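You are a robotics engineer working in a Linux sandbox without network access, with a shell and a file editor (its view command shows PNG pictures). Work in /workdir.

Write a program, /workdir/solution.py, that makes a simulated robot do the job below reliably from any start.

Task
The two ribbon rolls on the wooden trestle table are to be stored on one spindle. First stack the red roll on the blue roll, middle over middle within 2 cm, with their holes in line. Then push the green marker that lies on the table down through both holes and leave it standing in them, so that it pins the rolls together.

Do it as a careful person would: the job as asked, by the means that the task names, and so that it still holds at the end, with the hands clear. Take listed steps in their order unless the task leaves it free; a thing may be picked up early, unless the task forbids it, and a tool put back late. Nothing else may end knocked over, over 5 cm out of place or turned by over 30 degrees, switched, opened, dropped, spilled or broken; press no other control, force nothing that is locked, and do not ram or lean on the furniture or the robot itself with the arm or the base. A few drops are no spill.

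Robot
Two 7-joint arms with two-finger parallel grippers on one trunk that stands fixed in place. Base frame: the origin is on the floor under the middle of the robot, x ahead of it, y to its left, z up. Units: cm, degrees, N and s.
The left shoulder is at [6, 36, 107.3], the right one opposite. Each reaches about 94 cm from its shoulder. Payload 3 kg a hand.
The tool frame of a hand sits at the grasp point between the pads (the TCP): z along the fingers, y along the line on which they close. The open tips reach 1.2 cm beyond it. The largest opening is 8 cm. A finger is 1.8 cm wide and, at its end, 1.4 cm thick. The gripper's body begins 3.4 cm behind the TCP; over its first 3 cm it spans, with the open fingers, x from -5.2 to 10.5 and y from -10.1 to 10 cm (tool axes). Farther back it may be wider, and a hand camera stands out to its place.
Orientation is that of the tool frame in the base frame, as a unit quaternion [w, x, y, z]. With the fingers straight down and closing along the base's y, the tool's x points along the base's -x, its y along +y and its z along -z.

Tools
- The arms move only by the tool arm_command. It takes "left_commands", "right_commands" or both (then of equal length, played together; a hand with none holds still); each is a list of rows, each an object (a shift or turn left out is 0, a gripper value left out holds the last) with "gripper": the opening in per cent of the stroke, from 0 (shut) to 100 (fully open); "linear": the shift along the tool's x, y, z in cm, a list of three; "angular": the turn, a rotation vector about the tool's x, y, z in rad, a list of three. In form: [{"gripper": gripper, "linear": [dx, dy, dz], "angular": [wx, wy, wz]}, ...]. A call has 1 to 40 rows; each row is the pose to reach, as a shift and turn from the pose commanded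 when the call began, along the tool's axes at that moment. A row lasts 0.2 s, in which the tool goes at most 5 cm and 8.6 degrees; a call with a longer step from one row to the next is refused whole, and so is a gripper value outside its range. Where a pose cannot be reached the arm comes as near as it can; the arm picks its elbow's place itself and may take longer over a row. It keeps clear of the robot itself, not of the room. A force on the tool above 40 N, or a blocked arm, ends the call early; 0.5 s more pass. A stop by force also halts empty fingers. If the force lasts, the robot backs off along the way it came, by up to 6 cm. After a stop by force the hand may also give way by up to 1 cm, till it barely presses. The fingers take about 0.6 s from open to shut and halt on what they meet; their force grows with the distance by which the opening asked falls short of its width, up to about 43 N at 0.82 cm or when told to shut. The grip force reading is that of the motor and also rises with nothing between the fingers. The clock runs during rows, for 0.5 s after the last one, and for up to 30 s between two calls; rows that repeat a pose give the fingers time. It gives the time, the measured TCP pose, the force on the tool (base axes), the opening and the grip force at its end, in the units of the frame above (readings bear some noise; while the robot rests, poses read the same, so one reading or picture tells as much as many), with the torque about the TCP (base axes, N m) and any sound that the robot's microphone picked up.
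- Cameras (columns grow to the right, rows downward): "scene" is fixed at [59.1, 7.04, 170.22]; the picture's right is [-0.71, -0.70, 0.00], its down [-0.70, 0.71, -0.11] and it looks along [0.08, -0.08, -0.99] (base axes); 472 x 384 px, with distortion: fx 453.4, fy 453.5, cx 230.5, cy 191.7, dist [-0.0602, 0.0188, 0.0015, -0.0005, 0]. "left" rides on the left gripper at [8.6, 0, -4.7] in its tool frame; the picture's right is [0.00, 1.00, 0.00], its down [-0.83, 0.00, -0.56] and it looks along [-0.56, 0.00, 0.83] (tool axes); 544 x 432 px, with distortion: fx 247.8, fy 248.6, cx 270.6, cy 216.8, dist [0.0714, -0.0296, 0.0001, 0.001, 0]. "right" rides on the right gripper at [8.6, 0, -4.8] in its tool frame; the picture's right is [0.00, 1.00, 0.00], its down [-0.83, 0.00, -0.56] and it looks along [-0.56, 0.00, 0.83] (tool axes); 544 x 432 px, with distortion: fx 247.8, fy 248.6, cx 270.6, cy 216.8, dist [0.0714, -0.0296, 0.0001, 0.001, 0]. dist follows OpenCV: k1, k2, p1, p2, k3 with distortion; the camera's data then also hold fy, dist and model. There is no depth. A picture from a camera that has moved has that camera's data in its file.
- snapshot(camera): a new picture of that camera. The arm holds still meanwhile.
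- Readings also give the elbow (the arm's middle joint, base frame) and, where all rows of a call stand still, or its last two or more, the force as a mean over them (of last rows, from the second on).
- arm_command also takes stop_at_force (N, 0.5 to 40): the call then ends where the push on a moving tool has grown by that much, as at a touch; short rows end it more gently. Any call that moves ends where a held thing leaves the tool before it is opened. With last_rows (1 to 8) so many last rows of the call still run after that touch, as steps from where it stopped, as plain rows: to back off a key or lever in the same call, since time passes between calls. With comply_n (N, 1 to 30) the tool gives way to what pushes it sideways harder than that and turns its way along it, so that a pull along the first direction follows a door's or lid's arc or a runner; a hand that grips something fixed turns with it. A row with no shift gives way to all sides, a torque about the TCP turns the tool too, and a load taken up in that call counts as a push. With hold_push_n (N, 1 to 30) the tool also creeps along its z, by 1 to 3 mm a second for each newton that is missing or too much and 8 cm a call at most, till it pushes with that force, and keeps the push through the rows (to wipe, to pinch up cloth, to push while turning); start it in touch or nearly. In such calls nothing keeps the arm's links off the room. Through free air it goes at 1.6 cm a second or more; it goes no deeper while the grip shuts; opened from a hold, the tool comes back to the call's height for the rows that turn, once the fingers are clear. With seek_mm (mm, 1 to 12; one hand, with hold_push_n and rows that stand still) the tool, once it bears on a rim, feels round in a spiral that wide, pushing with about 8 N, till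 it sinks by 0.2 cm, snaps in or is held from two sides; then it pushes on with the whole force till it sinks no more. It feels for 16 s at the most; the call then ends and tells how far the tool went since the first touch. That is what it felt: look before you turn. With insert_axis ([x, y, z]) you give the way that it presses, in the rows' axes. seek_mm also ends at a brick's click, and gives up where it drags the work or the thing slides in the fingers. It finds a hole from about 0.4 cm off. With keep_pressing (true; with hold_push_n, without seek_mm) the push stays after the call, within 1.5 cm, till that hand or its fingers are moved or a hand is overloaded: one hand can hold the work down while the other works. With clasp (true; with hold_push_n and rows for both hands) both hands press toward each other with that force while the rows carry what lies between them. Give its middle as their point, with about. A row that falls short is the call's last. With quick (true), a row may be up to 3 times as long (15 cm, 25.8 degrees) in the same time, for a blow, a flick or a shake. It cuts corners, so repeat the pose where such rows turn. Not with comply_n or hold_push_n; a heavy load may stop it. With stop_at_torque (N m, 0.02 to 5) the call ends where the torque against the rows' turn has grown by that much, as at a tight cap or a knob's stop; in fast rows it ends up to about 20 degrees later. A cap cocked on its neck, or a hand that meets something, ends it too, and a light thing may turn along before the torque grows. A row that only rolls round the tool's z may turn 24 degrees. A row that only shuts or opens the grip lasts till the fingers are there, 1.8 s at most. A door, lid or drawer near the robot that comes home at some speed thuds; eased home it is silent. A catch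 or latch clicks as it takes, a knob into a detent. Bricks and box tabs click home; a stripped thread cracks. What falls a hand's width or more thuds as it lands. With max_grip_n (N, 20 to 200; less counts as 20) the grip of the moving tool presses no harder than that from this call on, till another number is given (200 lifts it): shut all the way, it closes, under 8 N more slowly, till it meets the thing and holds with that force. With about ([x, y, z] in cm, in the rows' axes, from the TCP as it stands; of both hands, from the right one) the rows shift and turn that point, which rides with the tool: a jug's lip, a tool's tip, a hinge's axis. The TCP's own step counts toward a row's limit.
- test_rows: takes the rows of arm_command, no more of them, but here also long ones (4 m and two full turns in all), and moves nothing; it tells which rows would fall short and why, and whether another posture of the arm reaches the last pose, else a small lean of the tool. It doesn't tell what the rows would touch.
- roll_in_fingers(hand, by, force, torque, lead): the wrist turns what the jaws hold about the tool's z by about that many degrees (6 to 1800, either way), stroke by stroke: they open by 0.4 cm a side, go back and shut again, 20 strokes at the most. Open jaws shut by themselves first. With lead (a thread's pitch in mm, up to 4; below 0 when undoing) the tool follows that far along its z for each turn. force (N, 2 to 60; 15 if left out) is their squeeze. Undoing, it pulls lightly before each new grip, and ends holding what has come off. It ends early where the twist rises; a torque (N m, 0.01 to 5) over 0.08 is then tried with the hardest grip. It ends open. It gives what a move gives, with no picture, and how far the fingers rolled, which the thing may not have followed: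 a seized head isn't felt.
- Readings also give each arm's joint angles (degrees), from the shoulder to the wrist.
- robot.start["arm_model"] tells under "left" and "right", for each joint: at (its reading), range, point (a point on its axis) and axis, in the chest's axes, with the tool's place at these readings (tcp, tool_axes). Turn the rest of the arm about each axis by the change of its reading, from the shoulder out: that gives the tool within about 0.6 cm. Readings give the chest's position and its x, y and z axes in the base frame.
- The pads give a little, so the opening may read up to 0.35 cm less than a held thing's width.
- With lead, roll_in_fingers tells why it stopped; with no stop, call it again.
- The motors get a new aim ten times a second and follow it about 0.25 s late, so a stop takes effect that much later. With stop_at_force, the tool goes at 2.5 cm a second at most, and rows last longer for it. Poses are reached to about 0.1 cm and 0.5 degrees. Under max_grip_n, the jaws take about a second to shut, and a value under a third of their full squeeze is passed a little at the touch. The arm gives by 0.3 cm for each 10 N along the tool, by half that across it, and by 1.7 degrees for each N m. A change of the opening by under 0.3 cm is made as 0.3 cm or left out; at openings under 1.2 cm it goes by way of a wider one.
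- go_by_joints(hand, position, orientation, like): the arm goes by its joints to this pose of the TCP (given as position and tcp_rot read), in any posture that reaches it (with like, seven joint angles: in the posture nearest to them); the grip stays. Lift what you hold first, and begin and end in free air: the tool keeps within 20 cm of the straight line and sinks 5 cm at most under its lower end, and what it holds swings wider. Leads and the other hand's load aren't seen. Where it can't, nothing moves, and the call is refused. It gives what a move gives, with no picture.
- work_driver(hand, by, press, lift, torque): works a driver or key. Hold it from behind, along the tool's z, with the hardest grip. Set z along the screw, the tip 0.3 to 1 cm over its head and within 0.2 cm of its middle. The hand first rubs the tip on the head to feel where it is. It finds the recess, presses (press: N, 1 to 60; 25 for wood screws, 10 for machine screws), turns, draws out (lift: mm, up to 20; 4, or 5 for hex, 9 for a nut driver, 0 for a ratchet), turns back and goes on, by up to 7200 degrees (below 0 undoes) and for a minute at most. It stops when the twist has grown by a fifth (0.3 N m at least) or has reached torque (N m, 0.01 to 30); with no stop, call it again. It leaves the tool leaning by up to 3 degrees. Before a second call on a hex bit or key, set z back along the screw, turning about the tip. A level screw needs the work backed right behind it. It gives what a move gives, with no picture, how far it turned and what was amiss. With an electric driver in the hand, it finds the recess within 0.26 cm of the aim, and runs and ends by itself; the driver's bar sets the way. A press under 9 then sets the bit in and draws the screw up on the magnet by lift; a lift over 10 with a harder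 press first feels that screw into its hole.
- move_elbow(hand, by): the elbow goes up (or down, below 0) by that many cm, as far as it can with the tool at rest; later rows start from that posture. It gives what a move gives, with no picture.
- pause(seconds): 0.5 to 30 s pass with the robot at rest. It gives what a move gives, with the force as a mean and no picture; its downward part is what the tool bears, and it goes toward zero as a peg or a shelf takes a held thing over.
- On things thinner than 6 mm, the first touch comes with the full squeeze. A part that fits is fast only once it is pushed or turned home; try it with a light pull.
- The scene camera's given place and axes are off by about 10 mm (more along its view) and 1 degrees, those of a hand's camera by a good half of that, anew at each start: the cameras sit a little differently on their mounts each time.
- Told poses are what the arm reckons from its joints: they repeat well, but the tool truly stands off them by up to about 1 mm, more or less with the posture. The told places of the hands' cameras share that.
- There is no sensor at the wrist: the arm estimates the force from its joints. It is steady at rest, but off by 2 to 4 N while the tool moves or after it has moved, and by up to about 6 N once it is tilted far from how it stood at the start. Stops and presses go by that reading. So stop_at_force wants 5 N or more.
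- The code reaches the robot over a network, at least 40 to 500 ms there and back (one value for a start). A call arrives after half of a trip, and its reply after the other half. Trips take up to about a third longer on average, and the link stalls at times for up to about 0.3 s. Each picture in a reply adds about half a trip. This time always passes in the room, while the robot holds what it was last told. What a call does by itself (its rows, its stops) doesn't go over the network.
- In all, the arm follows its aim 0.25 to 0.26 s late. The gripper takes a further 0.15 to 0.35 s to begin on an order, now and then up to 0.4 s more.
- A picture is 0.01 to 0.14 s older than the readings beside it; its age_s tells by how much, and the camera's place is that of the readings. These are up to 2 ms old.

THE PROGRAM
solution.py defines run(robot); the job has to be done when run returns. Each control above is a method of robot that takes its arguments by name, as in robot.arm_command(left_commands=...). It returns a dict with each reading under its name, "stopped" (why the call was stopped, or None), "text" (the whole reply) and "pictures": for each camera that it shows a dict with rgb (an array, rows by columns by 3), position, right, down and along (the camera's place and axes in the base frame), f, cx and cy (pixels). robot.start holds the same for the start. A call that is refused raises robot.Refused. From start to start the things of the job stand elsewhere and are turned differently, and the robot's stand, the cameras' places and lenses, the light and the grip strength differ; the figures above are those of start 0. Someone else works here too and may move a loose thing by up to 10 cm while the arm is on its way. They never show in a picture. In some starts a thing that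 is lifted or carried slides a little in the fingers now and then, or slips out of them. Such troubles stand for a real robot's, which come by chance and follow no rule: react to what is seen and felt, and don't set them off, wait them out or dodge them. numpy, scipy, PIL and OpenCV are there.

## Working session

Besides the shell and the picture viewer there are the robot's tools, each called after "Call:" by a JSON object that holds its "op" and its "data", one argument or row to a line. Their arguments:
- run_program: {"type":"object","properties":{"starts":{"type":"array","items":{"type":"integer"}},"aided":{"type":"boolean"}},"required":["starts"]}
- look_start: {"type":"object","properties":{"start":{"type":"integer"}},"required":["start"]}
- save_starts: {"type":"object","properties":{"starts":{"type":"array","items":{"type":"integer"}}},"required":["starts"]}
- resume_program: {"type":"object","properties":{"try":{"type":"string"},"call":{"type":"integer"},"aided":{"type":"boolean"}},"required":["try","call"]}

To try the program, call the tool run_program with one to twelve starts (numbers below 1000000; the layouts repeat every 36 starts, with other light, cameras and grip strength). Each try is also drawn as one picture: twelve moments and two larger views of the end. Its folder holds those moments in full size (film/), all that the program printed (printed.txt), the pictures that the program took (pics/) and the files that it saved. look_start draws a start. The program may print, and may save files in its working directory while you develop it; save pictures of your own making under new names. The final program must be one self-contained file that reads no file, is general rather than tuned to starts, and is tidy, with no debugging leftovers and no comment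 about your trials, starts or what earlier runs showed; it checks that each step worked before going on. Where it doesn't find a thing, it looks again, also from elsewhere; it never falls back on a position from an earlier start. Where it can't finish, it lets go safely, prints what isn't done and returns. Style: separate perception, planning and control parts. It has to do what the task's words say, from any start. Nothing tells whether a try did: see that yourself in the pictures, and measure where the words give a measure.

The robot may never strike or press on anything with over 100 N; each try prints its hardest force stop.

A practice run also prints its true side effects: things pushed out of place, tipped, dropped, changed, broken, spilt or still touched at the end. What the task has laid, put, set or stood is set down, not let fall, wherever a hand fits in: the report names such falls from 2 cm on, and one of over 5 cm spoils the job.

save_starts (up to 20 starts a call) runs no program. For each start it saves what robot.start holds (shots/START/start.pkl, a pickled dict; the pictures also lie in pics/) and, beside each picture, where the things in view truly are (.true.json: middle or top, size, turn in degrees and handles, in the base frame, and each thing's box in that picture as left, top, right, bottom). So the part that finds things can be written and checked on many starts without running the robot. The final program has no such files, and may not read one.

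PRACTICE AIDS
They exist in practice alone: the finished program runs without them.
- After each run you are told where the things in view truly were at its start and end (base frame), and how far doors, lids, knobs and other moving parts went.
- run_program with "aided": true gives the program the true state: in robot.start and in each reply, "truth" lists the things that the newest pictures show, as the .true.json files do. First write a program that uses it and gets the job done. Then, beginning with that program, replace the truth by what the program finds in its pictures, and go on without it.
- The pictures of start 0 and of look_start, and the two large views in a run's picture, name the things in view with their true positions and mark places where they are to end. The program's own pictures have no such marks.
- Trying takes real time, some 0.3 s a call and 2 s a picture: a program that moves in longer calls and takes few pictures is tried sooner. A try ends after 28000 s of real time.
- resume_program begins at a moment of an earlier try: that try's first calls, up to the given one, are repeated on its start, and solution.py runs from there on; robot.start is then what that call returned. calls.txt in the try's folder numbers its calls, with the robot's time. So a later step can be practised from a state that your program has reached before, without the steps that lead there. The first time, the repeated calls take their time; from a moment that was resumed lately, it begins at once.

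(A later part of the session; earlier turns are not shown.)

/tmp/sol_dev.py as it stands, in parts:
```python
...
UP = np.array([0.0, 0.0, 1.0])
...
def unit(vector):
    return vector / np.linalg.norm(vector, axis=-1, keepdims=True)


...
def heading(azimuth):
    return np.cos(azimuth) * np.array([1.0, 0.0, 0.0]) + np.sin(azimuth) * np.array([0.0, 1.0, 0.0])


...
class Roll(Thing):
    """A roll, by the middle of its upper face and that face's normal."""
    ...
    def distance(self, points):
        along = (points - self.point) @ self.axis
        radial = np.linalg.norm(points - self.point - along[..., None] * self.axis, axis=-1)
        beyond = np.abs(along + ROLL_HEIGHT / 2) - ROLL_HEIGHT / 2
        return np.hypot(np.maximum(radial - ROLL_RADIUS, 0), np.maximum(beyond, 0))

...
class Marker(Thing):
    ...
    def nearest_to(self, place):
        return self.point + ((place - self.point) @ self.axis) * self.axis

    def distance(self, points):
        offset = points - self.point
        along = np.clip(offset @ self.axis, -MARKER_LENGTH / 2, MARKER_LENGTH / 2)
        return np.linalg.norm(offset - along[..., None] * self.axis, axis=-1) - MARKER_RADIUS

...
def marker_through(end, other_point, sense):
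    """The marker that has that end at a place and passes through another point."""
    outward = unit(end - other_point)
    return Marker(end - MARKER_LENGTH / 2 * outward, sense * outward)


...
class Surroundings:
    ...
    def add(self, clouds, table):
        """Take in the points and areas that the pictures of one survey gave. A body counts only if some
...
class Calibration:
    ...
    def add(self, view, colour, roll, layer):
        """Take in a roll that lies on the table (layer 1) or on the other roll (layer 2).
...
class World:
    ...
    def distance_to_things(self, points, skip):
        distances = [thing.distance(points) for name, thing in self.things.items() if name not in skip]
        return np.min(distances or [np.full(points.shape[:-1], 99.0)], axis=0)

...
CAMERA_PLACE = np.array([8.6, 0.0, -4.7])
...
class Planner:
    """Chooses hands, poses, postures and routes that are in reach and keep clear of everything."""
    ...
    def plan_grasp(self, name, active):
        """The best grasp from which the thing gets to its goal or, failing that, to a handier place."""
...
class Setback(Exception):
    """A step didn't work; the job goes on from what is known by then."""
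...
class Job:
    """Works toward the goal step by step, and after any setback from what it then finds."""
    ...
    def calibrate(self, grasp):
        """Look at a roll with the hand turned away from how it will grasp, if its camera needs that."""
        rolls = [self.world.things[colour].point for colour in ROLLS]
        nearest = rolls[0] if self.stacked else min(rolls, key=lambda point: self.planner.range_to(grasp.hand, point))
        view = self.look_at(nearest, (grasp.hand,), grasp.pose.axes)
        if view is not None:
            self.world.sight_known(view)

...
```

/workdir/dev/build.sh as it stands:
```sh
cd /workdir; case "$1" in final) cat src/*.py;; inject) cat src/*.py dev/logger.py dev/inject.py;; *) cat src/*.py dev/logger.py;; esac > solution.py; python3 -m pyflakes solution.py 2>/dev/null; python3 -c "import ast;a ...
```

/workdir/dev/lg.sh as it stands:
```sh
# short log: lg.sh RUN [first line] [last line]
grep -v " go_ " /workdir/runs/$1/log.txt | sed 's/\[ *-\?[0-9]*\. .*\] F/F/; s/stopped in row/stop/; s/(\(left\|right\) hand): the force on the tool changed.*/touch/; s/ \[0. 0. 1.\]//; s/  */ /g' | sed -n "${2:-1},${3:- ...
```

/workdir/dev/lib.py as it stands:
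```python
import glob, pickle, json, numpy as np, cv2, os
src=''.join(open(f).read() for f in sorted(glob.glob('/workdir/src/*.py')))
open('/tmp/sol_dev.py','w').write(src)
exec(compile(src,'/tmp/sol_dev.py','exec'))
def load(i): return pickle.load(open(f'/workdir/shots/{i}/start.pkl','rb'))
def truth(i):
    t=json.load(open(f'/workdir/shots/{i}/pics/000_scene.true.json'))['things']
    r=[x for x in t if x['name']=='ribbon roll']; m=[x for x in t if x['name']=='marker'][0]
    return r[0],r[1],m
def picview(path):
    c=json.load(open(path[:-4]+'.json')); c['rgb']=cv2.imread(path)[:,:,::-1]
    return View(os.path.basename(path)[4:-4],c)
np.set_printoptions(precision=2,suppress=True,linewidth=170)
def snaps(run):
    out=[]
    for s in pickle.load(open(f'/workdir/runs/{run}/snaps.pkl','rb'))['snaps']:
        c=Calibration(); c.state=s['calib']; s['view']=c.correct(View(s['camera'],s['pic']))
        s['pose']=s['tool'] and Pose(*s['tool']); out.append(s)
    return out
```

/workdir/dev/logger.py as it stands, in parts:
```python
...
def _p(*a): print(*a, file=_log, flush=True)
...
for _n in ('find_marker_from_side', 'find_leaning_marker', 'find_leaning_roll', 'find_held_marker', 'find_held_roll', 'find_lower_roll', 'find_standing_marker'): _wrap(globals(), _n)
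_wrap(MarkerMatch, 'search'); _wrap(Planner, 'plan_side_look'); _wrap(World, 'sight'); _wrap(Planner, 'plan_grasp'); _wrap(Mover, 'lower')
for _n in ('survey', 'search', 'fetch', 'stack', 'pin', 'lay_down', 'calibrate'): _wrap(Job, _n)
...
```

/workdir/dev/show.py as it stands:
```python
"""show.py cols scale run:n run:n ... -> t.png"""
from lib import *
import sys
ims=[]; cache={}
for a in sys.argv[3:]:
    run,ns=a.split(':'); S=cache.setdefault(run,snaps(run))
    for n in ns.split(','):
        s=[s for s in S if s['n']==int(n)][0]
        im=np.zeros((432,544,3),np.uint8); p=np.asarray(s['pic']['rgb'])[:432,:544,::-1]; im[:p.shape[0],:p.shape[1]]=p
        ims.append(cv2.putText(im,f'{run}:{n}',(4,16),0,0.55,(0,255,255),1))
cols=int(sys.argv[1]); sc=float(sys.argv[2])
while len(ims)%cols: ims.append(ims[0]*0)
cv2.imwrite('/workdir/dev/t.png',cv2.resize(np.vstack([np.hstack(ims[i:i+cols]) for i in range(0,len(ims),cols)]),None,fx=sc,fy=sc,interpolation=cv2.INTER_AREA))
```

```bash
cd /workdir/dev && sh lg.sh 011_start31 | grep -v "search -> Mar\|find_lean\|find_stand" | sed -n '/plan_grasp marker/,$p' | head -34 | cut -c1-170; python3 show.py 3 0.8 011_start31:84,86,99
```

```text
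 plan_grasp marker left -> Option(right [ 74.6 -18.97 77.55] z[ 0.48 -0.26 -0.84] q[ 30. 36. -16. 105. -41. 21. -97.] c0.4) 
55 arm r 90.1 [70.68, -33.99, 111.97] F [-0.2, -0.7, 0.2] w 1.5 
56 snap right [([59.2, -2.2, 79.6], 78.0, 0), ([59.3, -2.2, 77.2], -146.0, 0), ([76.0, -19.5, 76.7], 62.0, 0)]
 sight right blue -> None 
 sight right marker -> Marker([ 76.12 -19.29 76.67] [ 0.88 -0.47 -0. ]) 
 sight right red -> Roll([59.3 -2.15 80.76]) 
57 arm r 92.4 [64.83, -28.9, 111.96] F [1.9, -1.6, 1.1] w 1.5 
58 snap right [([59.2, -2.2, 79.6], 78.0, 0), ([59.3, -2.2, 77.2], -146.0, 0), ([76.0, -19.5, 76.7], 62.0, 0)]
 sight right blue -> None 
 sight right marker -> Marker([ 76.15 -19.47 76.67] [ 0.88 -0.47 -0. ]) 
 sight right red -> Roll([59.3 -2.15 80.76]) 
59 arm r 94.6 [69.29, -22.53, 111.91] F [0.7, -1.8, -0.7] w 1.5 
60 snap right [([59.2, -2.2, 79.6], 78.0, 0), ([59.3, -2.2, 77.2], -146.0, 0), ([76.0, -19.5, 76.7], 62.0, 0)]
 sight right blue -> None 
 sight right marker -> Marker([ 76.15 -19.53 76.67] [ 0.88 -0.47 0. ]) 
 sight right red -> Roll([59.3 -2.14 80.76]) 
61 arm r 96.9 [62.64, -18.68, 111.96] F [0.2, -0.4, 0.3] w 1.5 
62 snap right [([59.2, -2.2, 79.6], 78.0, 0), ([59.3, -2.2, 77.2], -146.0, 0), ([76.0, -19.5, 76.7], 62.0, 0)]
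 sight right blue -> None 
 sight right marker -> Marker([ 76.18 -19.55 76.67] [ 0.88 -0.47 -0. ]) 
 sight right red -> Roll([59.31 -2.14 80.76]) 
63 arm r 99.1 [65.92, -11.58, 111.89] F [1.0, -0.4, -1.7] w 1.5 
64 snap right [([59.2, -2.2, 79.6], 78.0, 0), ([59.3, -2.2, 77.2], -146.0, 0), ([76.0, -19.5, 76.7], 62.0, 0)]
 sight right blue -> None 
 sight right marker -> Marker([ 76.22 -19.61 76.67] [ 0.88 -0.47 -0. ]) 
 sight right red -> Roll([59.32 -2.14 80.76]) 
65 arm r 101.3 [58.6, -8.94, 112.03] F [0.2, -1.3, -0.8] w 1.5 
66 snap right [([59.2, -2.2, 79.6], 78.0, 0), ([59.3, -2.2, 77.2], -146.0, 0), ([76.0, -19.5, 76.7], 62.0, 0)]
 sight right blue -> None 
 sight right marker -> Marker([ 76.17 -19.55 76.67] [ 0.88 -0.47 0. ]) 
 sight right red -> Roll([59.32 -2.14 80.76]) 
67 arm r 103.5 [60.7, -1.34, 111.9] F [0.9, -1.0, 0.0] w 1.5 
68 snap right [([59.2, -2.2, 79.6], 78.0, 0), ([59.3, -2.2, 77.2], -146.0, 0), ([76.0, -19.5, 76.7], 62.0, 0)]
 sight right blue -> None 
```

View /workdir/dev/t.png

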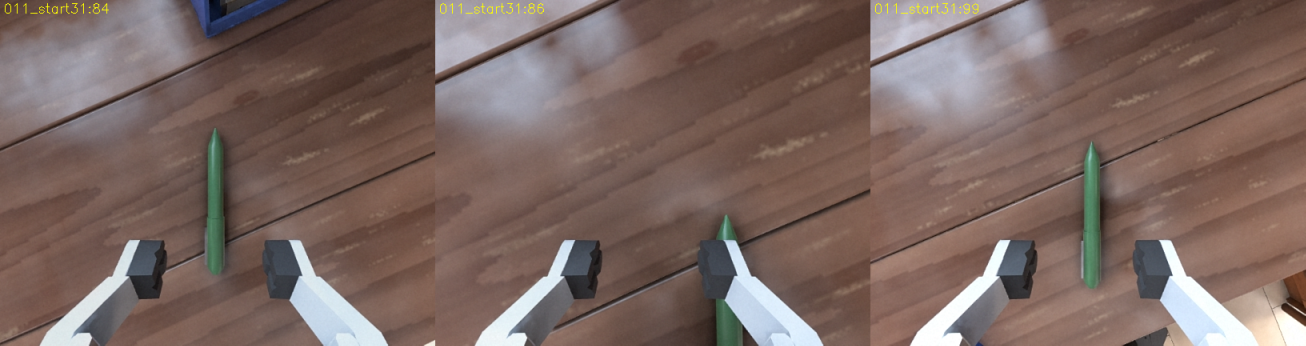

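```bash
cd /workdir && sed -i "s/^_wrap(MarkerMatch, 'search'); //" dev/logger.py && sh dev/build.sh
```

```text
(no output)
```

Call:
{"op": "run_program", "data": {
  "starts": [23,35,36,37,38,39,40,41,42,43,44,45],
  "aided": true
}}

```text
start 23: the program ran to its end; ended at 206 s after 133 calls; force stops 0; side effects: none; picture: runs/012_start23/film.png
truly, at the start (base frame, cm): ribbon roll middle [66.5, 26.4, 77.2], turned 127.0 degrees; ribbon roll middle [87.7, -0.8, 77.2], turned -114.0 degrees; marker middle [62.7, -0.9, 76.7], turned -81.0 degrees; tissue middle [73.3, 53.6, 82.8], its own corners [[67.0, 60.6, 82.8], [69.9, 44.8, 82.8], [79.7, 46.6, 82.8], [76.8, 62.4, 82.8]], 100% lying open; tissue box middle [73.3, 53.6, 79.4], turned -84.0 degrees; trestle table drawer middle [73.0, 17.6, 65.8], slid to 0.0 (shut 0.0, open 33.6)
truly, at the end (base frame, cm): ribbon roll middle [87.7, -0.8, 79.6], turned 112.0 degrees; ribbon roll middle [87.7, -0.8, 77.2], turned -114.0 degrees; marker middle [87.8, -0.8, 82.9], turned 30.0 degrees; tissue middle [73.3, 53.6, 82.8], its own corners [[67.0, 60.6, 82.8], [69.9, 44.8, 82.8], [79.7, 46.6, 82.8], [76.8, 62.4, 82.8]], 100% lying open
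truly, parts that move: trestle table drawer slides from 0 (shut) to 336 (open) mm: 0 at the start, 0 to 0 on the way, 0 at the end; cassette radio rewind key slides from 0 (shut) to 4 (open) mm: -0 at the start, -0 to -0 on the way, -0 at the end; cassette radio play key slides from 0 (shut) to 4 (open) mm: -0 at the start, -0 to -0 on the way, -0 at the end; cassette radio forward key slides from 0 (shut) to 4 (open) mm: -0 at the start, -0 to -0 on the way, -0 at the end; cassette radio stop key slides from 0 (shut) to 4 (open) mm: -0 at the start, -0 to -0 on the way, -0 at the end; cassette radio tuning dial turns from 0 (shut) to 270 (open) degrees: 40 at the start, 40 to 40 on the way, 40 at the end; cassette radio volume dial turns from 0 (shut) to 240 (open) degrees: 0 at the start, 0 to 0 on the way, 0 at the end; cassette radio eject key slides from 0 (shut) to 4 (open) mm: -0 at the start, -0 to -0 on the way, -0 at the end
Setback: the marker is not where it was.
Done: the red roll lies on the blue one, and the marker stands in both holes.

start 35: the program ran to its end; ended at 122 s after 78 calls; force stops 0; side effects: none; picture: runs/012_start35/film.png
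truly, at the start (base frame, cm): ribbon roll middle [63.0, 17.1, 77.2], turned -96.0 degrees; ribbon roll middle [89.2, 9.2, 77.2], turned 104.0 degrees; marker middle [76.3, -16.0, 76.7], turned 89.0 degrees; tissue middle [82.0, 36.2, 82.8], its own corners [[77.0, 44.2, 82.8], [76.9, 28.2, 82.8], [86.9, 28.1, 82.8], [87.0, 44.1, 82.8]], 100% lying open; tissue box middle [82.0, 36.2, 79.4], turned -94.0 degrees
truly, at the end (base frame, cm): ribbon roll middle [89.3, 9.1, 79.6], turned -78.0 degrees; ribbon roll middle [89.3, 9.1, 77.2], turned 104.0 degrees; marker middle [89.7, 9.2, 82.9], turned -90.0 degrees
truly, parts that move: cassette radio rewind key slides from 0 (shut) to 4 (open) mm: -0 at the start, -0 to -0 on the way, -0 at the end; trestle table drawer slides from 0 (shut) to 336 (open) mm: 0 at the start, 0 to 0 on the way, 0 at the end; cassette radio cassette door turns from 0 (shut) to 48 (open) degrees: 0 at the start, 0 to 0 on the way, 0 at the end; cassette radio play key slides from 0 (shut) to 4 (open) mm: -0 at the start, -0 to -0 on the way, -0 at the end; cassette radio forward key slides from 0 (shut) to 4 (open) mm: -0 at the start, -0 to -0 on the way, -0 at the end; cassette radio stop key slides from 0 (shut) to 4 (open) mm: -0 at the start, -0 to -0 on the way, -0 at the end; cassette radio tuning dial turns from 0 (shut) to 270 (open) degrees: 40 at the start, 40 to 40 on the way, 40 at the end; cassette radio volume dial turns from 0 (shut) to 240 (open) degrees: 0 at the start, 0 to 0 on the way, 0 at the end
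Done: the red roll lies on the blue one, and the marker stands in both holes.

start 36: the program ran to its end; ended at 124 s after 77 calls; force stops 0; side effects: none; picture: runs/012_start36/film.png
truly, at the start (base frame, cm): ribbon roll middle [77.8, 17.1, 77.2], turned 100.0 degrees; ribbon roll middle [89.2, 10.7, 77.2], turned -166.0 degrees; marker middle [65.8, -9.5, 76.7], turned 90.0 degrees; tissue middle [81.3, 38.9, 82.8], its own corners [[76.2, 46.8, 82.8], [76.4, 30.8, 82.8], [86.4, 30.9, 82.8], [86.2, 46.9, 82.8]], 100% lying open; tissue box middle [81.3, 38.9, 79.4], turned -93.0 degrees
truly, at the end (base frame, cm): ribbon roll middle [89.3, 10.6, 79.6], turned 70.0 degrees; ribbon roll middle [89.2, 10.7, 77.2], turned -166.0 degrees; marker middle [89.1, 10.7, 82.9], turned -90.0 degrees
truly, parts that move: cassette radio rewind key slides from 0 (shut) to 4 (open) mm: -0 at the start, -0 to -0 on the way, -0 at the end; cassette radio play key slides from 0 (shut) to 4 (open) mm: -0 at the start, -0 to -0 on the way, -0 at the end; cassette radio forward key slides from 0 (shut) to 4 (open) mm: -0 at the start, -0 to -0 on the way, -0 at the end; cassette radio stop key slides from 0 (shut) to 4 (open) mm: -0 at the start, -0 to -0 on the way, -0 at the end; trestle table drawer slides from 0 (shut) to 336 (open) mm: 0 at the start, 0 to 0 on the way, 0 at the end; cassette radio cassette door turns from 0 (shut) to 48 (open) degrees: 0 at the start, 0 to 0 on the way, 0 at the end; cassette radio mode switch slides from 0 (shut) to 36 (open) mm: 0 at the start, 0 to 0 on the way, 0 at the end; cassette radio tuning dial turns from 0 (shut) to 270 (open) degrees: 40 at the start, 40 to 40 on the way, 40 at the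 end
Done: the red roll lies on the blue one, and the marker stands in both holes.

start 37: the program ran to its end; ended at 140 s after 85 calls; force stops 0; side effects: none; picture: runs/012_start37/film.png
truly, at the start (base frame, cm): ribbon roll middle [68.1, 8.7, 77.2], turned -41.0 degrees; ribbon roll middle [81.4, 5.6, 77.2], turned -159.0 degrees; marker middle [73.5, -12.6, 76.7], turned -2.0 degrees; tissue middle [84.8, 43.9, 82.8], its own corners [[79.5, 51.6, 82.8], [80.2, 35.7, 82.8], [90.2, 36.1, 82.8], [89.5, 52.1, 82.8]], 100% lying open
truly, at the end (base frame, cm): ribbon roll middle [81.4, 5.7, 79.6], turned -40.0 degrees; ribbon roll middle [81.4, 5.6, 77.2], turned -159.0 degrees; marker middle [81.3, 5.5, 82.9], turned -44.0 degrees
truly, parts that move: trestle table drawer slides from 0 (shut) to 336 (open) mm: 0 at the start, 0 to 0 on the way, 0 at the end; cassette radio cassette door turns from 0 (shut) to 48 (open) degrees: 0 at the start, 0 to 0 on the way, 0 at the end; cassette radio volume dial turns from 0 (shut) to 240 (open) degrees: 0 at the start, 0 to 0 on the way, 0 at the end; cassette radio tuning dial turns from 0 (shut) to 270 (open) degrees: 40 at the start, 40 to 40 on the way, 40 at the end; cassette radio forward key slides from 0 (shut) to 4 (open) mm: -0 at the start, -0 to -0 on the way, -0 at the end; cassette radio stop key slides from 0 (shut) to 4 (open) mm: -0 at the start, -0 to -0 on the way, -0 at the end; cassette radio play key slides from 0 (shut) to 4 (open) mm: -0 at the start, -0 to -0 on the way, -0 at the end; cassette radio eject key slides from 0 (shut) to 4 (open) mm: -0 at the start, -0 to -0 on the way, -0 at the end
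Setback: the marker is not where it was.
Done: the red roll lies on the blue one, and the marker stands in both holes.

start 38: the program ran to its end; ended at 259 s after 152 calls; force stops 0; side effects: none; picture: runs/012_start38/film.png
truly, at the start (base frame, cm): ribbon roll middle [82.2, 13.7, 77.2], turned -154.0 degrees; ribbon roll middle [71.0, -2.3, 77.2], turned 93.0 degrees; marker middle [61.2, -12.7, 76.7], turned 123.0 degrees; tissue middle [83.8, 32.1, 82.8], its own corners [[79.2, 40.3, 82.8], [78.4, 24.3, 82.8], [88.4, 23.9, 82.8], [89.2, 39.9, 82.8]], 100% lying open
truly, at the end (base frame, cm): ribbon roll middle [71.0, -2.3, 79.6], turned -163.0 degrees; ribbon roll middle [71.0, -2.3, 77.2], turned 93.0 degrees; marker middle [71.2, -2.2, 82.9], turned 15.0 degrees
truly, parts that move: trestle table drawer slides from 0 (shut) to 336 (open) mm: 0 at the start, 0 to 0 on the way, 0 at the end; cassette radio tuning dial turns from 0 (shut) to 270 (open) degrees: 40 at the start, 40 to 40 on the way, 40 at the end; cassette radio cassette door turns from 0 (shut) to 48 (open) degrees: 0 at the start, 0 to 0 on the way, 0 at the end; cassette radio rewind key slides from 0 (shut) to 4 (open) mm: -0 at the start, -0 to -0 on the way, -0 at the end; cassette radio volume dial turns from 0 (shut) to 240 (open) degrees: 0 at the start, 0 to 0 on the way, 0 at the end; cassette radio eject key slides from 0 (shut) to 4 (open) mm: -0 at the start, -0 to -0 on the way, -0 at the end; cassette radio stop key slides from 0 (shut) to 4 (open) mm: -0 at the start, -0 to -0 on the way, -0 at the end; cassette radio forward key slides from 0 (shut) to 4 (open) mm: -0 at the start, -0 to -0 on the way, -0 at the end
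Setback: the marker is not where it was.
Setback: the marker slipped out of the fingers.
Done: the red roll lies on the blue one, and the marker stands in both holes.

start 39: the program ran to its end; ended at 210 s after 146 calls; force stops 0; side effects: none; picture: runs/012_start39/film.png
truly, at the start (base frame, cm): ribbon roll middle [87.0, 20.1, 77.2], turned 179.0 degrees; ribbon roll middle [89.0, -15.2, 77.2], turned -8.0 degrees; marker middle [65.3, -1.3, 76.7], turned -165.0 degrees; tissue middle [84.3, 39.8, 82.8], its own corners [[78.9, 47.6, 82.8], [79.7, 31.6, 82.8], [89.7, 32.0, 82.8], [88.9, 48.0, 82.8]], 100% lying open; tissue box middle [84.3, 39.8, 79.4], turned -91.0 degrees; duct tape roll middle [97.7, 35.5, 88.8], turned -1.0 degrees
truly, at the end (base frame, cm): ribbon roll middle [89.1, -15.3, 79.6], turned 178.0 degrees; ribbon roll middle [89.0, -15.2, 77.2], turned -8.0 degrees; marker middle [88.9, -15.2, 82.9], turned -136.0 degrees
truly, parts that move: trestle table drawer slides from 0 (shut) to 336 (open) mm: 0 at the start, 0 to 0 on the way, 0 at the end; cassette radio cassette door turns from 0 (shut) to 48 (open) degrees: 0 at the start, 0 to 0 on the way, 0 at the end; cassette radio tuning dial turns from 0 (shut) to 270 (open) degrees: 40 at the start, 40 to 40 on the way, 40 at the end; cassette radio volume dial turns from 0 (shut) to 240 (open) degrees: 0 at the start, 0 to 0 on the way, 0 at the end; cassette radio eject key slides from 0 (shut) to 4 (open) mm: -0 at the start, -0 to -0 on the way, -0 at the end; cassette radio stop key slides from 0 (shut) to 4 (open) mm: -0 at the start, -0 to -0 on the way, -0 at the end; cassette radio forward key slides from 0 (shut) to 4 (open) mm: -0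 at the start, -0 to -0 on the way, -0 at the end
Setback: the marker is not where it was.
Done: the red roll lies on the blue one, and the marker stands in both holes.

start 40: the program ran to its end; ended at 172 s after 115 calls; force stops 0; side effects: none; picture: runs/012_start40/film.png
truly, at the start (base frame, cm): ribbon roll middle [64.0, 22.7, 77.2], turned 118.0 degrees; ribbon roll middle [60.8, 6.7, 77.2], turned 110.0 degrees; marker middle [77.1, 0.8, 76.7], turned 172.0 degrees; letter middle [103.6, -22.9, 83.7], turned -75.0 degrees; tissue middle [73.5, 45.3, 82.8], its own corners [[67.3, 52.4, 82.8], [69.9, 36.6, 82.8], [79.7, 38.1, 82.8], [77.2, 53.9, 82.8]], 100% lying open; folder middle [109.3, -22.9, 92.9], turned -85.0 degrees; folder middle [109.3, -22.9, 91.7], turned -85.0 degrees; folder middle [109.3, -22.9, 90.1], turned -84.0 degrees; tissue box middle [73.5, 45.3, 79.4], turned -85.0 degrees; trestle table drawer middle [72.3, 9.2, 65.8], slid to 0.0 (shut 0.0, open 33.6)
truly, at the end (base frame, cm): ribbon roll middle [60.8, 6.6, 79.6], turned 103.0 degrees; ribbon roll middle [60.8, 6.7, 77.2], turned 110.0 degrees; marker middle [60.9, 6.5, 82.9], turned 30.0 degrees; tissue middle [73.5, 45.3, 82.8], its own corners [[67.3, 52.4, 82.8], [69.9, 36.6, 82.8], [79.7, 38.1, 82.8], [77.2, 53.9, 82.8]], 100% lying open; tissue box middle [73.5, 45.3, 79.4], turned -85.0 degrees
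truly, parts that move: trestle table drawer slides from 0 (shut) to 336 (open) mm: 0 at the start, 0 to 0 on the way, 0 at the end; cassette radio rewind key slides from 0 (shut) to 4 (open) mm: -0 at the start, -0 to -0 on the way, -0 at the end; cassette radio play key slides from 0 (shut) to 4 (open) mm: -0 at the start, -0 to -0 on the way, -0 at the end; cassette radio cassette door turns from 0 (shut) to 48 (open) degrees: 0 at the start, 0 to 0 on the way, 0 at the end; cassette radio forward key slides from 0 (shut) to 4 (open) mm: -0 at the start, -0 to -0 on the way, -0 at the end; cassette radio tuning dial turns from 0 (shut) to 270 (open) degrees: 40 at the start, 40 to 40 on the way, 40 at the end
Setback: the marker is not where it was.
Done: the red roll lies on the blue one, and the marker stands in both holes.

start 41: the program ran to its end; ended at 138 s after 77 calls; force stops 0; side effects: none; picture: runs/012_start41/film.png
truly, at the start (base frame, cm): ribbon roll middle [88.4, 14.3, 77.2], turned -81.0 degrees; ribbon roll middle [87.8, -3.1, 77.2], turned 165.0 degrees; marker middle [61.1, -18.6, 76.7], turned -124.0 degrees
truly, at the end (base frame, cm): ribbon roll middle [87.8, -3.2, 79.6], turned -141.0 degrees; ribbon roll middle [87.8, -3.1, 77.2], turned 165.0 degrees; marker middle [88.1, -3.1, 82.9], turned 101.0 degrees
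truly, parts that move: cassette radio rewind key slides from 0 (shut) to 4 (open) mm: -0 at the start, -0 to -0 on the way, -0 at the end; cassette radio play key slides from 0 (shut) to 4 (open) mm: -0 at the start, -0 to -0 on the way, -0 at the end; cassette radio forward key slides from 0 (shut) to 4 (open) mm: -0 at the start, -0 to -0 on the way, -0 at the end; cassette radio stop key slides from 0 (shut) to 4 (open) mm: -0 at the start, -0 to -0 on the way, -0 at the end; trestle table drawer slides from 0 (shut) to 336 (open) mm: 0 at the start, 0 to 0 on the way, 0 at the end; cassette radio tuning dial turns from 0 (shut) to 270 (open) degrees: 40 at the start, 40 to 40 on the way, 40 at the end; cassette radio eject key slides from 0 (shut) to 4 (open) mm: -0 at the start, -0 to -0 on the way, -0 at the end; cassette radio cassette door turns from 0 (shut) to 48 (open) degrees: 0 at the start, 0 to 0 on the way, 0 at the end
Done: the red roll lies on the blue one, and the marker stands in both holes.

start 42: the program ran to its end; ended at 171 s after 116 calls; force stops 0; side effects: none; picture: runs/012_start42/film.png
truly, at the start (base frame, cm): ribbon roll middle [87.9, 0.8, 77.2], turned -146.0 degrees; ribbon roll middle [78.3, -18.9, 77.2], turned 130.0 degrees; marker middle [65.2, -14.7, 76.7], turned 23.0 degrees
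truly, at the end (base frame, cm): ribbon roll middle [78.5, -18.8, 79.6], turned 138.0 degrees; ribbon roll middle [78.4, -18.9, 77.2], turned 129.0 degrees; marker middle [78.5, -18.8, 82.9], turned 162.0 degrees
truly, parts that move: cassette radio rewind key slides from 0 (shut) to 4 (open) mm: -0 at the start, -0 to -0 on the way, -0 at the end; cassette radio play key slides from 0 (shut) to 4 (open) mm: -0 at the start, -0 to -0 on the way, -0 at the end; cassette radio mode switch slides from 0 (shut) to 36 (open) mm: 0 at the start, 0 to 0 on the way, 0 at the end; cassette radio forward key slides from 0 (shut) to 4 (open) mm: -0 at the start, -0 to -0 on the way, -0 at the end; cassette radio stop key slides from 0 (shut) to 4 (open) mm: -0 at the start, -0 to -0 on the way, -0 at the end; cassette radio eject key slides from 0 (shut) to 4 (open) mm: -0 at the start, -0 to -0 on the way, -0 at the end; cassette radio tuning dial turns from 0 (shut) to 270 (open) degrees: 40 at the start, 40 to 40 on the way, 40 at the end; cassette radio cassette door turns from 0 (shut) to 48 (open) degrees: 0 at the start, 0 to 0 on the way, 0 at the end
Setback: the marker slipped out of the fingers.
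Done: the red roll lies on the blue one, and the marker stands in both holes.

start 43: the program ran to its end; ended at 174 s after 108 calls; force stops 0; side effects: none; picture: runs/012_start43/film.png
truly, at the start (base frame, cm): ribbon roll middle [91.2, 8.9, 77.2], turned -12.0 degrees; ribbon roll middle [69.0, -10.3, 77.2], turned -63.0 degrees; marker middle [80.1, -11.6, 76.7], turned -3.0 degrees; tissue middle [83.8, 34.7, 82.8], its own corners [[78.6, 42.5, 82.8], [79.1, 26.5, 82.8], [89.1, 26.8, 82.8], [88.6, 42.8, 82.8]], 100% lying open; tissue box middle [83.8, 34.7, 79.4], turned -92.0 degrees; duct tape roll middle [97.2, 30.1, 88.8], turned -2.0 degrees
truly, at the end (base frame, cm): ribbon roll middle [69.1, -10.3, 79.6], turned -58.0 degrees; ribbon roll middle [69.0, -10.3, 77.2], turned -63.0 degrees; marker middle [69.2, -10.2, 82.9], turned -165.0 degrees
truly, parts that move: cassette radio rewind key slides from 0 (shut) to 4 (open) mm: -0 at the start, -0 to -0 on the way, -0 at the end; cassette radio play key slides from 0 (shut) to 4 (open) mm: -0 at the start, -0 to -0 on the way, -0 at the end; trestle table drawer slides from 0 (shut) to 336 (open) mm: 0 at the start, 0 to 0 on the way, 0 at the end; cassette radio cassette door turns from 0 (shut) to 48 (open) degrees: 0 at the start, 0 to 0 on the way, 0 at the end; cassette radio tuning dial turns from 0 (shut) to 270 (open) degrees: 40 at the start, 40 to 40 on the way, 40 at the end; cassette radio volume dial turns from 0 (shut) to 240 (open) degrees: 0 at the start, 0 to 0 on the way, 0 at the end; cassette radio stop key slides from 0 (shut) to 4 (open) mm: -0 at the start, -0 to -0 on the way, -0 at the end; cassette radio eject key slides from 0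 (shut) to 4 (open) mm: -0 at the start, -0 to -0 on the way, -0 at the end
Done: the red roll lies on the blue one, and the marker stands in both holes.

start 44: the program ran to its end; ended at 187 s after 123 calls; force stops 0; side effects: none; picture: runs/012_start44/film.png
truly, at the start (base frame, cm): ribbon roll middle [66.2, 14.5, 77.2], turned 102.0 degrees; ribbon roll middle [64.2, -10.9, 77.2], turned 175.0 degrees; marker middle [75.1, -13.6, 76.7], turned -40.0 degrees; trestle table drawer middle [76.6, 7.2, 65.8], slid to 0.0 (shut 0.0, open 33.6); tissue middle [80.5, 43.0, 82.8], its own corners [[74.9, 50.6, 82.8], [76.2, 34.6, 82.8], [86.2, 35.5, 82.8], [84.8, 51.4, 82.8]], 100% lying open; tissue box middle [80.5, 43.0, 79.4], turned -89.0 degrees; duct tape roll middle [94.1, 39.2, 88.8], turned 1.0 degrees
truly, at the end (base frame, cm): ribbon roll middle [64.2, -11.0, 79.6], turned 102.0 degrees; ribbon roll middle [64.2, -10.9, 77.2], turned 175.0 degrees; marker middle [64.3, -10.8, 82.9], turned -166.0 degrees
truly, parts that move: trestle table drawer slides from 0 (shut) to 336 (open) mm: 0 at the start, 0 to 0 on the way, 0 at the end; cassette radio volume dial turns from 0 (shut) to 240 (open) degrees: 0 at the start, 0 to 0 on the way, 0 at the end; cassette radio cassette door turns from 0 (shut) to 48 (open) degrees: 0 at the start, 0 to 0 on the way, 0 at the end
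Setback: the marker is not where it was.
Done: the red roll lies on the blue one, and the marker stands in both holes.

start 45: the program ran to its end; ended at 121 s after 79 calls; force stops 0; side effects: none; picture: runs/012_start45/film.png
truly, at the start (base frame, cm): ribbon roll middle [85.8, 13.8, 77.2], turned 137.0 degrees; ribbon roll middle [61.8, -18.5, 77.2], turned 141.0 degrees; marker middle [76.0, -17.3, 76.7], turned -122.0 degrees; letter middle [97.6, -35.3, 83.7], turned -83.0 degrees; tissue middle [77.1, 36.3, 82.8], its own corners [[72.0, 44.2, 82.8], [72.3, 28.2, 82.8], [82.3, 28.4, 82.8], [81.9, 44.4, 82.8]], 100% lying open; tissue box middle [77.1, 36.3, 79.4], turned -93.0 degrees; folder middle [103.3, -36.1, 92.9], turned -93.0 degrees; folder middle [103.3, -36.1, 91.7], turned -93.0 degrees; folder middle [103.3, -36.1, 90.1], turned -92.0 degrees
truly, at the end (base frame, cm): ribbon roll middle [61.9, -18.6, 79.6], turned 47.0 degrees; ribbon roll middle [61.8, -18.5, 77.2], turned 141.0 degrees; marker middle [61.9, -18.6, 82.9], turned -30.0 degrees; tissue middle [77.1, 36.3, 82.8], its own corners [[72.0, 44.2, 82.8], [72.3, 28.2, 82.8], [82.3, 28.4, 82.8], [81.9, 44.4, 82.8]], 100% lying open
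truly, parts that move: cassette radio rewind key slides from 0 (shut) to 4 (open) mm: -0 at the start, -0 to -0 on the way, -0 at the end; cassette radio play key slides from 0 (shut) to 4 (open) mm: -0 at the start, -0 to -0 on the way, -0 at the end; cassette radio forward key slides from 0 (shut) to 4 (open) mm: -0 at the start, -0 to -0 on the way, -0 at the end; cassette radio stop key slides from 0 (shut) to 4 (open) mm: -0 at the start, -0 to -0 on the way, -0 at the end; cassette radio eject key slides from 0 (shut) to 4 (open) mm: -0 at the start, -0 to -0 on the way, -0 at the end; cassette radio mode switch slides from 0 (shut) to 36 (open) mm: 0 at the start, 0 to 0 on the way, 0 at the end; trestle table drawer slides from 0 (shut) to 336 (open) mm: 0 at the start, 0 to 0 on the way, 0 at the end; cassette radio tuning dial turns from 0 (shut) to 270 (open) degrees: 40 at the start, 40 to 40 on the way, 40 at the end
Done: the red roll lies on the blue one, and the marker stands in both holes.
```

```bash
cd /workdir/dev && python3 rs.py 012 | cut -c5-250; for r in ../runs/012_*; do echo -n "${r##*start}: "; grep "lower ->" $r/log.txt | awk '{printf "%s ", $3}'; grep -c REFUSED $r/log.txt; done; sh lg.sh 012_start38 | grep -v "find_lean\|find_stand" | grep -B5 -A7 "slipped" | cut -c1-170; cat inject.py
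```

```text
start23 tilt [90] side looks 0 surveys 2 lays 0 lowerNone 2
start35 tilt [89, 19] side looks 0 surveys 1 lays 0 lowerNone 2
start36 tilt [90, 19] side looks 0 surveys 1 lays 0 lowerNone 2
start37 tilt [90] side looks 0 surveys 1 lays 0 lowerNone 2
start38 tilt [90, 19] side looks 0 surveys 2 lays 1 lowerNone 2 #45 red drift [0.28 0.08 0.16] tilt 1 #143 marker drift [ 0.07 -0.08 -0.18] tilt 90
start39 tilt [90] side looks 0 surveys 2 lays 1 lowerNone 2
start40 tilt [90] side looks 0 surveys 2 lays 0 lowerNone 2
start41 tilt [90, 19] side looks 0 surveys 1 lays 0 lowerNone 2 #67 marker drift [-0.37  0.2   0.13] tilt 90
start42 tilt [90] side looks 0 surveys 2 lays 0 lowerNone 2
start43 tilt [90] side looks 0 surveys 2 lays 0 lowerNone 3
start44 tilt [90] side looks 0 surveys 2 lays 0 lowerNone 2
start45 tilt [90] side looks 0 surveys 1 lays 0 lowerNone 2 #69 marker drift [ 0.16  0.03 -0.11] tilt 90
23: None 0.07 -0.14 0.10 0
35: None 0.05 -0.14 0.03 0
36: None 0.04 -0.08 -0.18 0
37: None -0.02 -0.00 -0.17 0
38: None 0.03 0.03 -0.04 0.05 -0.12 -0.11 0
39: None 0.06 None 0.08 -0.04 -0.19 0
40: None 0.12 -0.00 -0.14 0
41: None 0.05 -0.09 0.45 0
42: None 0.05 -0.04 -0.07 -0.05 0
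43: None 0.02 -0.09 -0.01 0
44: None 0.04 -0.11 0.12 0
45: None 0.06 -0.09 -0.01 0
104 arm r 173.2 [64.45, -18.07, 77.71] F [1.7, 0.0, -2.3] w 1.52 
105 snap right [([71.0, -2.4, 79.6], -162.0, 0), ([71.0, -2.3, 77.2], 93.0, 0), ([65.8, -17.4, 76.7], 119.0, 0)]
 find_held_marker Marker([ 65.78 -17.33 76.69] [0.87 0.49 0. ]) 1 False -> Marker([ 66.05 -17.2 76.69] [ 0.88 0.48 -0. ]) 
106 arm r 175.1 [64.39, -18.08, 81.9] F [1.3, 0.1, -3.0] w 1.52 
 fetch marker -> None [1.1s]
 !! pin the marker slipped out of the fingers
109 arm r 180.5 [69.22, -12.82, 87.3] F [0.3, 0.5, -1.0] w 8.0 
110 snap right [([71.0, -2.4, 79.6], -162.0, 0), ([71.0, -2.3, 77.2], 93.0, 0), ([70.0, -6.4, 76.7], 73.0, 0)]
 sight right marker 30 -> Marker([69.92 -6.14 76.75] [ 0.95 -0.31 0. ]) 
 search marker -> None 
 plan_grasp marker right -> Option(right [74.86 -7.77 77.34] z[-0. 0. -1.] q[22. 48. -0. 75. 0. 57. 41.] c2.0) [1.1s]
115 arm r 192.4 [74.85, -7.79, 87.33] F [-0.1, 0.0, -0.3] w 4.56 
116 snap right [([71.0, -2.4, 79.6], -162.0, 0), ([71.0, -2.3, 77.2], 93.0, 0), ([70.0, -6.4, 76.7], 73.0, 0)]


# ---- development only: put things down badly once, to practise the recovery
_rng = np.random.default_rng()
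_once = set()
_pin0 = Job.pin
def _bad_pin(self, option):
    m, load, w = self.mover, self.mover.load, self.world
    if 'marker' in _once:
        if 'belief' not in _once:
            _once.add('belief'); Planner.plan_side_look = lambda *a: None
            end, pinch = load.thing.end(load.sense), load.thing.nearest_to(np.zeros(3))
            if _rng.random() < 0.5:
                a = _rng.uniform(8, 20); end = pinch + turn(np.radians([0, a, 0])) @ (end - pinch)
            else:
                a = _rng.choice([-1.2, 1.0]); end = end + a * unit(end - CAMERA_PLACE)
            load.thing = marker_through(end, pinch, load.sense)
            raise Setback(f'DEV belief off by {a:.1f}')
        return _pin0(self, option)
    _once.add('marker')
    up = unit(load.up - (load.up @ load.thing.axis) * load.thing.axis)
    slope = np.radians(_rng.uniform(26, 34)); a = load.sense * load.thing.axis
    up = np.cos(slope) * up + np.sin(slope) * a
    foot = load.thing.end(-load.sense); run = (4.8 - 0.71 + 0.75 / np.cos(slope)) / np.tan(slope)
    poses = poses_that_put(foot + (run + 3.4) * unit(a - (a @ up) * up), up, w.hole() + 0.9 * UP)
    o = self.planner.cheapest(self.planner.options(m.hand, poses, path_to_lay, load.balls(), World.NAMES), load.balls())
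    m.travel(o); m.lower(o.pose); m.let_go()
    raise Setback('DEV marker leaned on the stack')
Job.pin = _bad_pin
```

```bash
cd /workdir && cat > dev/inject.py <<'EOF'


# ---- development only: false beliefs, to practise the recovery
_rng = np.random.default_rng()
_once = set()
def _false(w, name):
    for _ in range(99):
        t = Roll(w.things[name].point + _rng.uniform(4, 10) * heading(_rng.uniform(0, 7)), UP)
        if w.distance_to_things(t.point - UP, (name,)) > 6 and w.surroundings.distance(t.point[None])[0] > 6 and 58 < t.point[0] < 88: break
    _p('DEV', name, w.things[name].point, '->', t.point); w.things[name] = t
    w.calibration.state[w.calibration.PLACE[name]] = t.point[:2]
_fetch0, _stack0, _pin0, _confirm0 = Job.fetch, Job.stack, Job.pin, Job.confirm
def _fetch(self, name):
    if name == 'red' and 'red' not in _once:
        g = self.planner.plan_grasp(name, self.mover.hand)
        if g.hand in self.surveyors:
            _once.add('red'); self.calibrate(g); _false(self.world, 'red')
            def once(view, name, planned):
                del self.confirm; return planned
            self.confirm = once
    _fetch0(self, name)
    if name == 'red' and 'blue' not in _once:
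        _once.add('blue'); _false(self.world, 'blue')
def _pin(self, option):
    load = self.mover.load
    if 'belief' not in _once:
        _once.add('belief'); Planner.plan_side_look = lambda *a: None
        end, pinch = load.thing.end(load.sense), load.thing.nearest_to(np.zeros(3))
        a = _rng.choice([-1.6, 1.8]); end = end + a * unit(end - CAMERA_PLACE)
        load.thing = marker_through(end, pinch, load.sense)
        raise Setback(f'DEV belief off by {a:.1f}')
    return _pin0(self, option)
Job.fetch, Job.pin = _fetch, _pin
EOF
sh dev/build.sh inject
```

```text
(no output)
```

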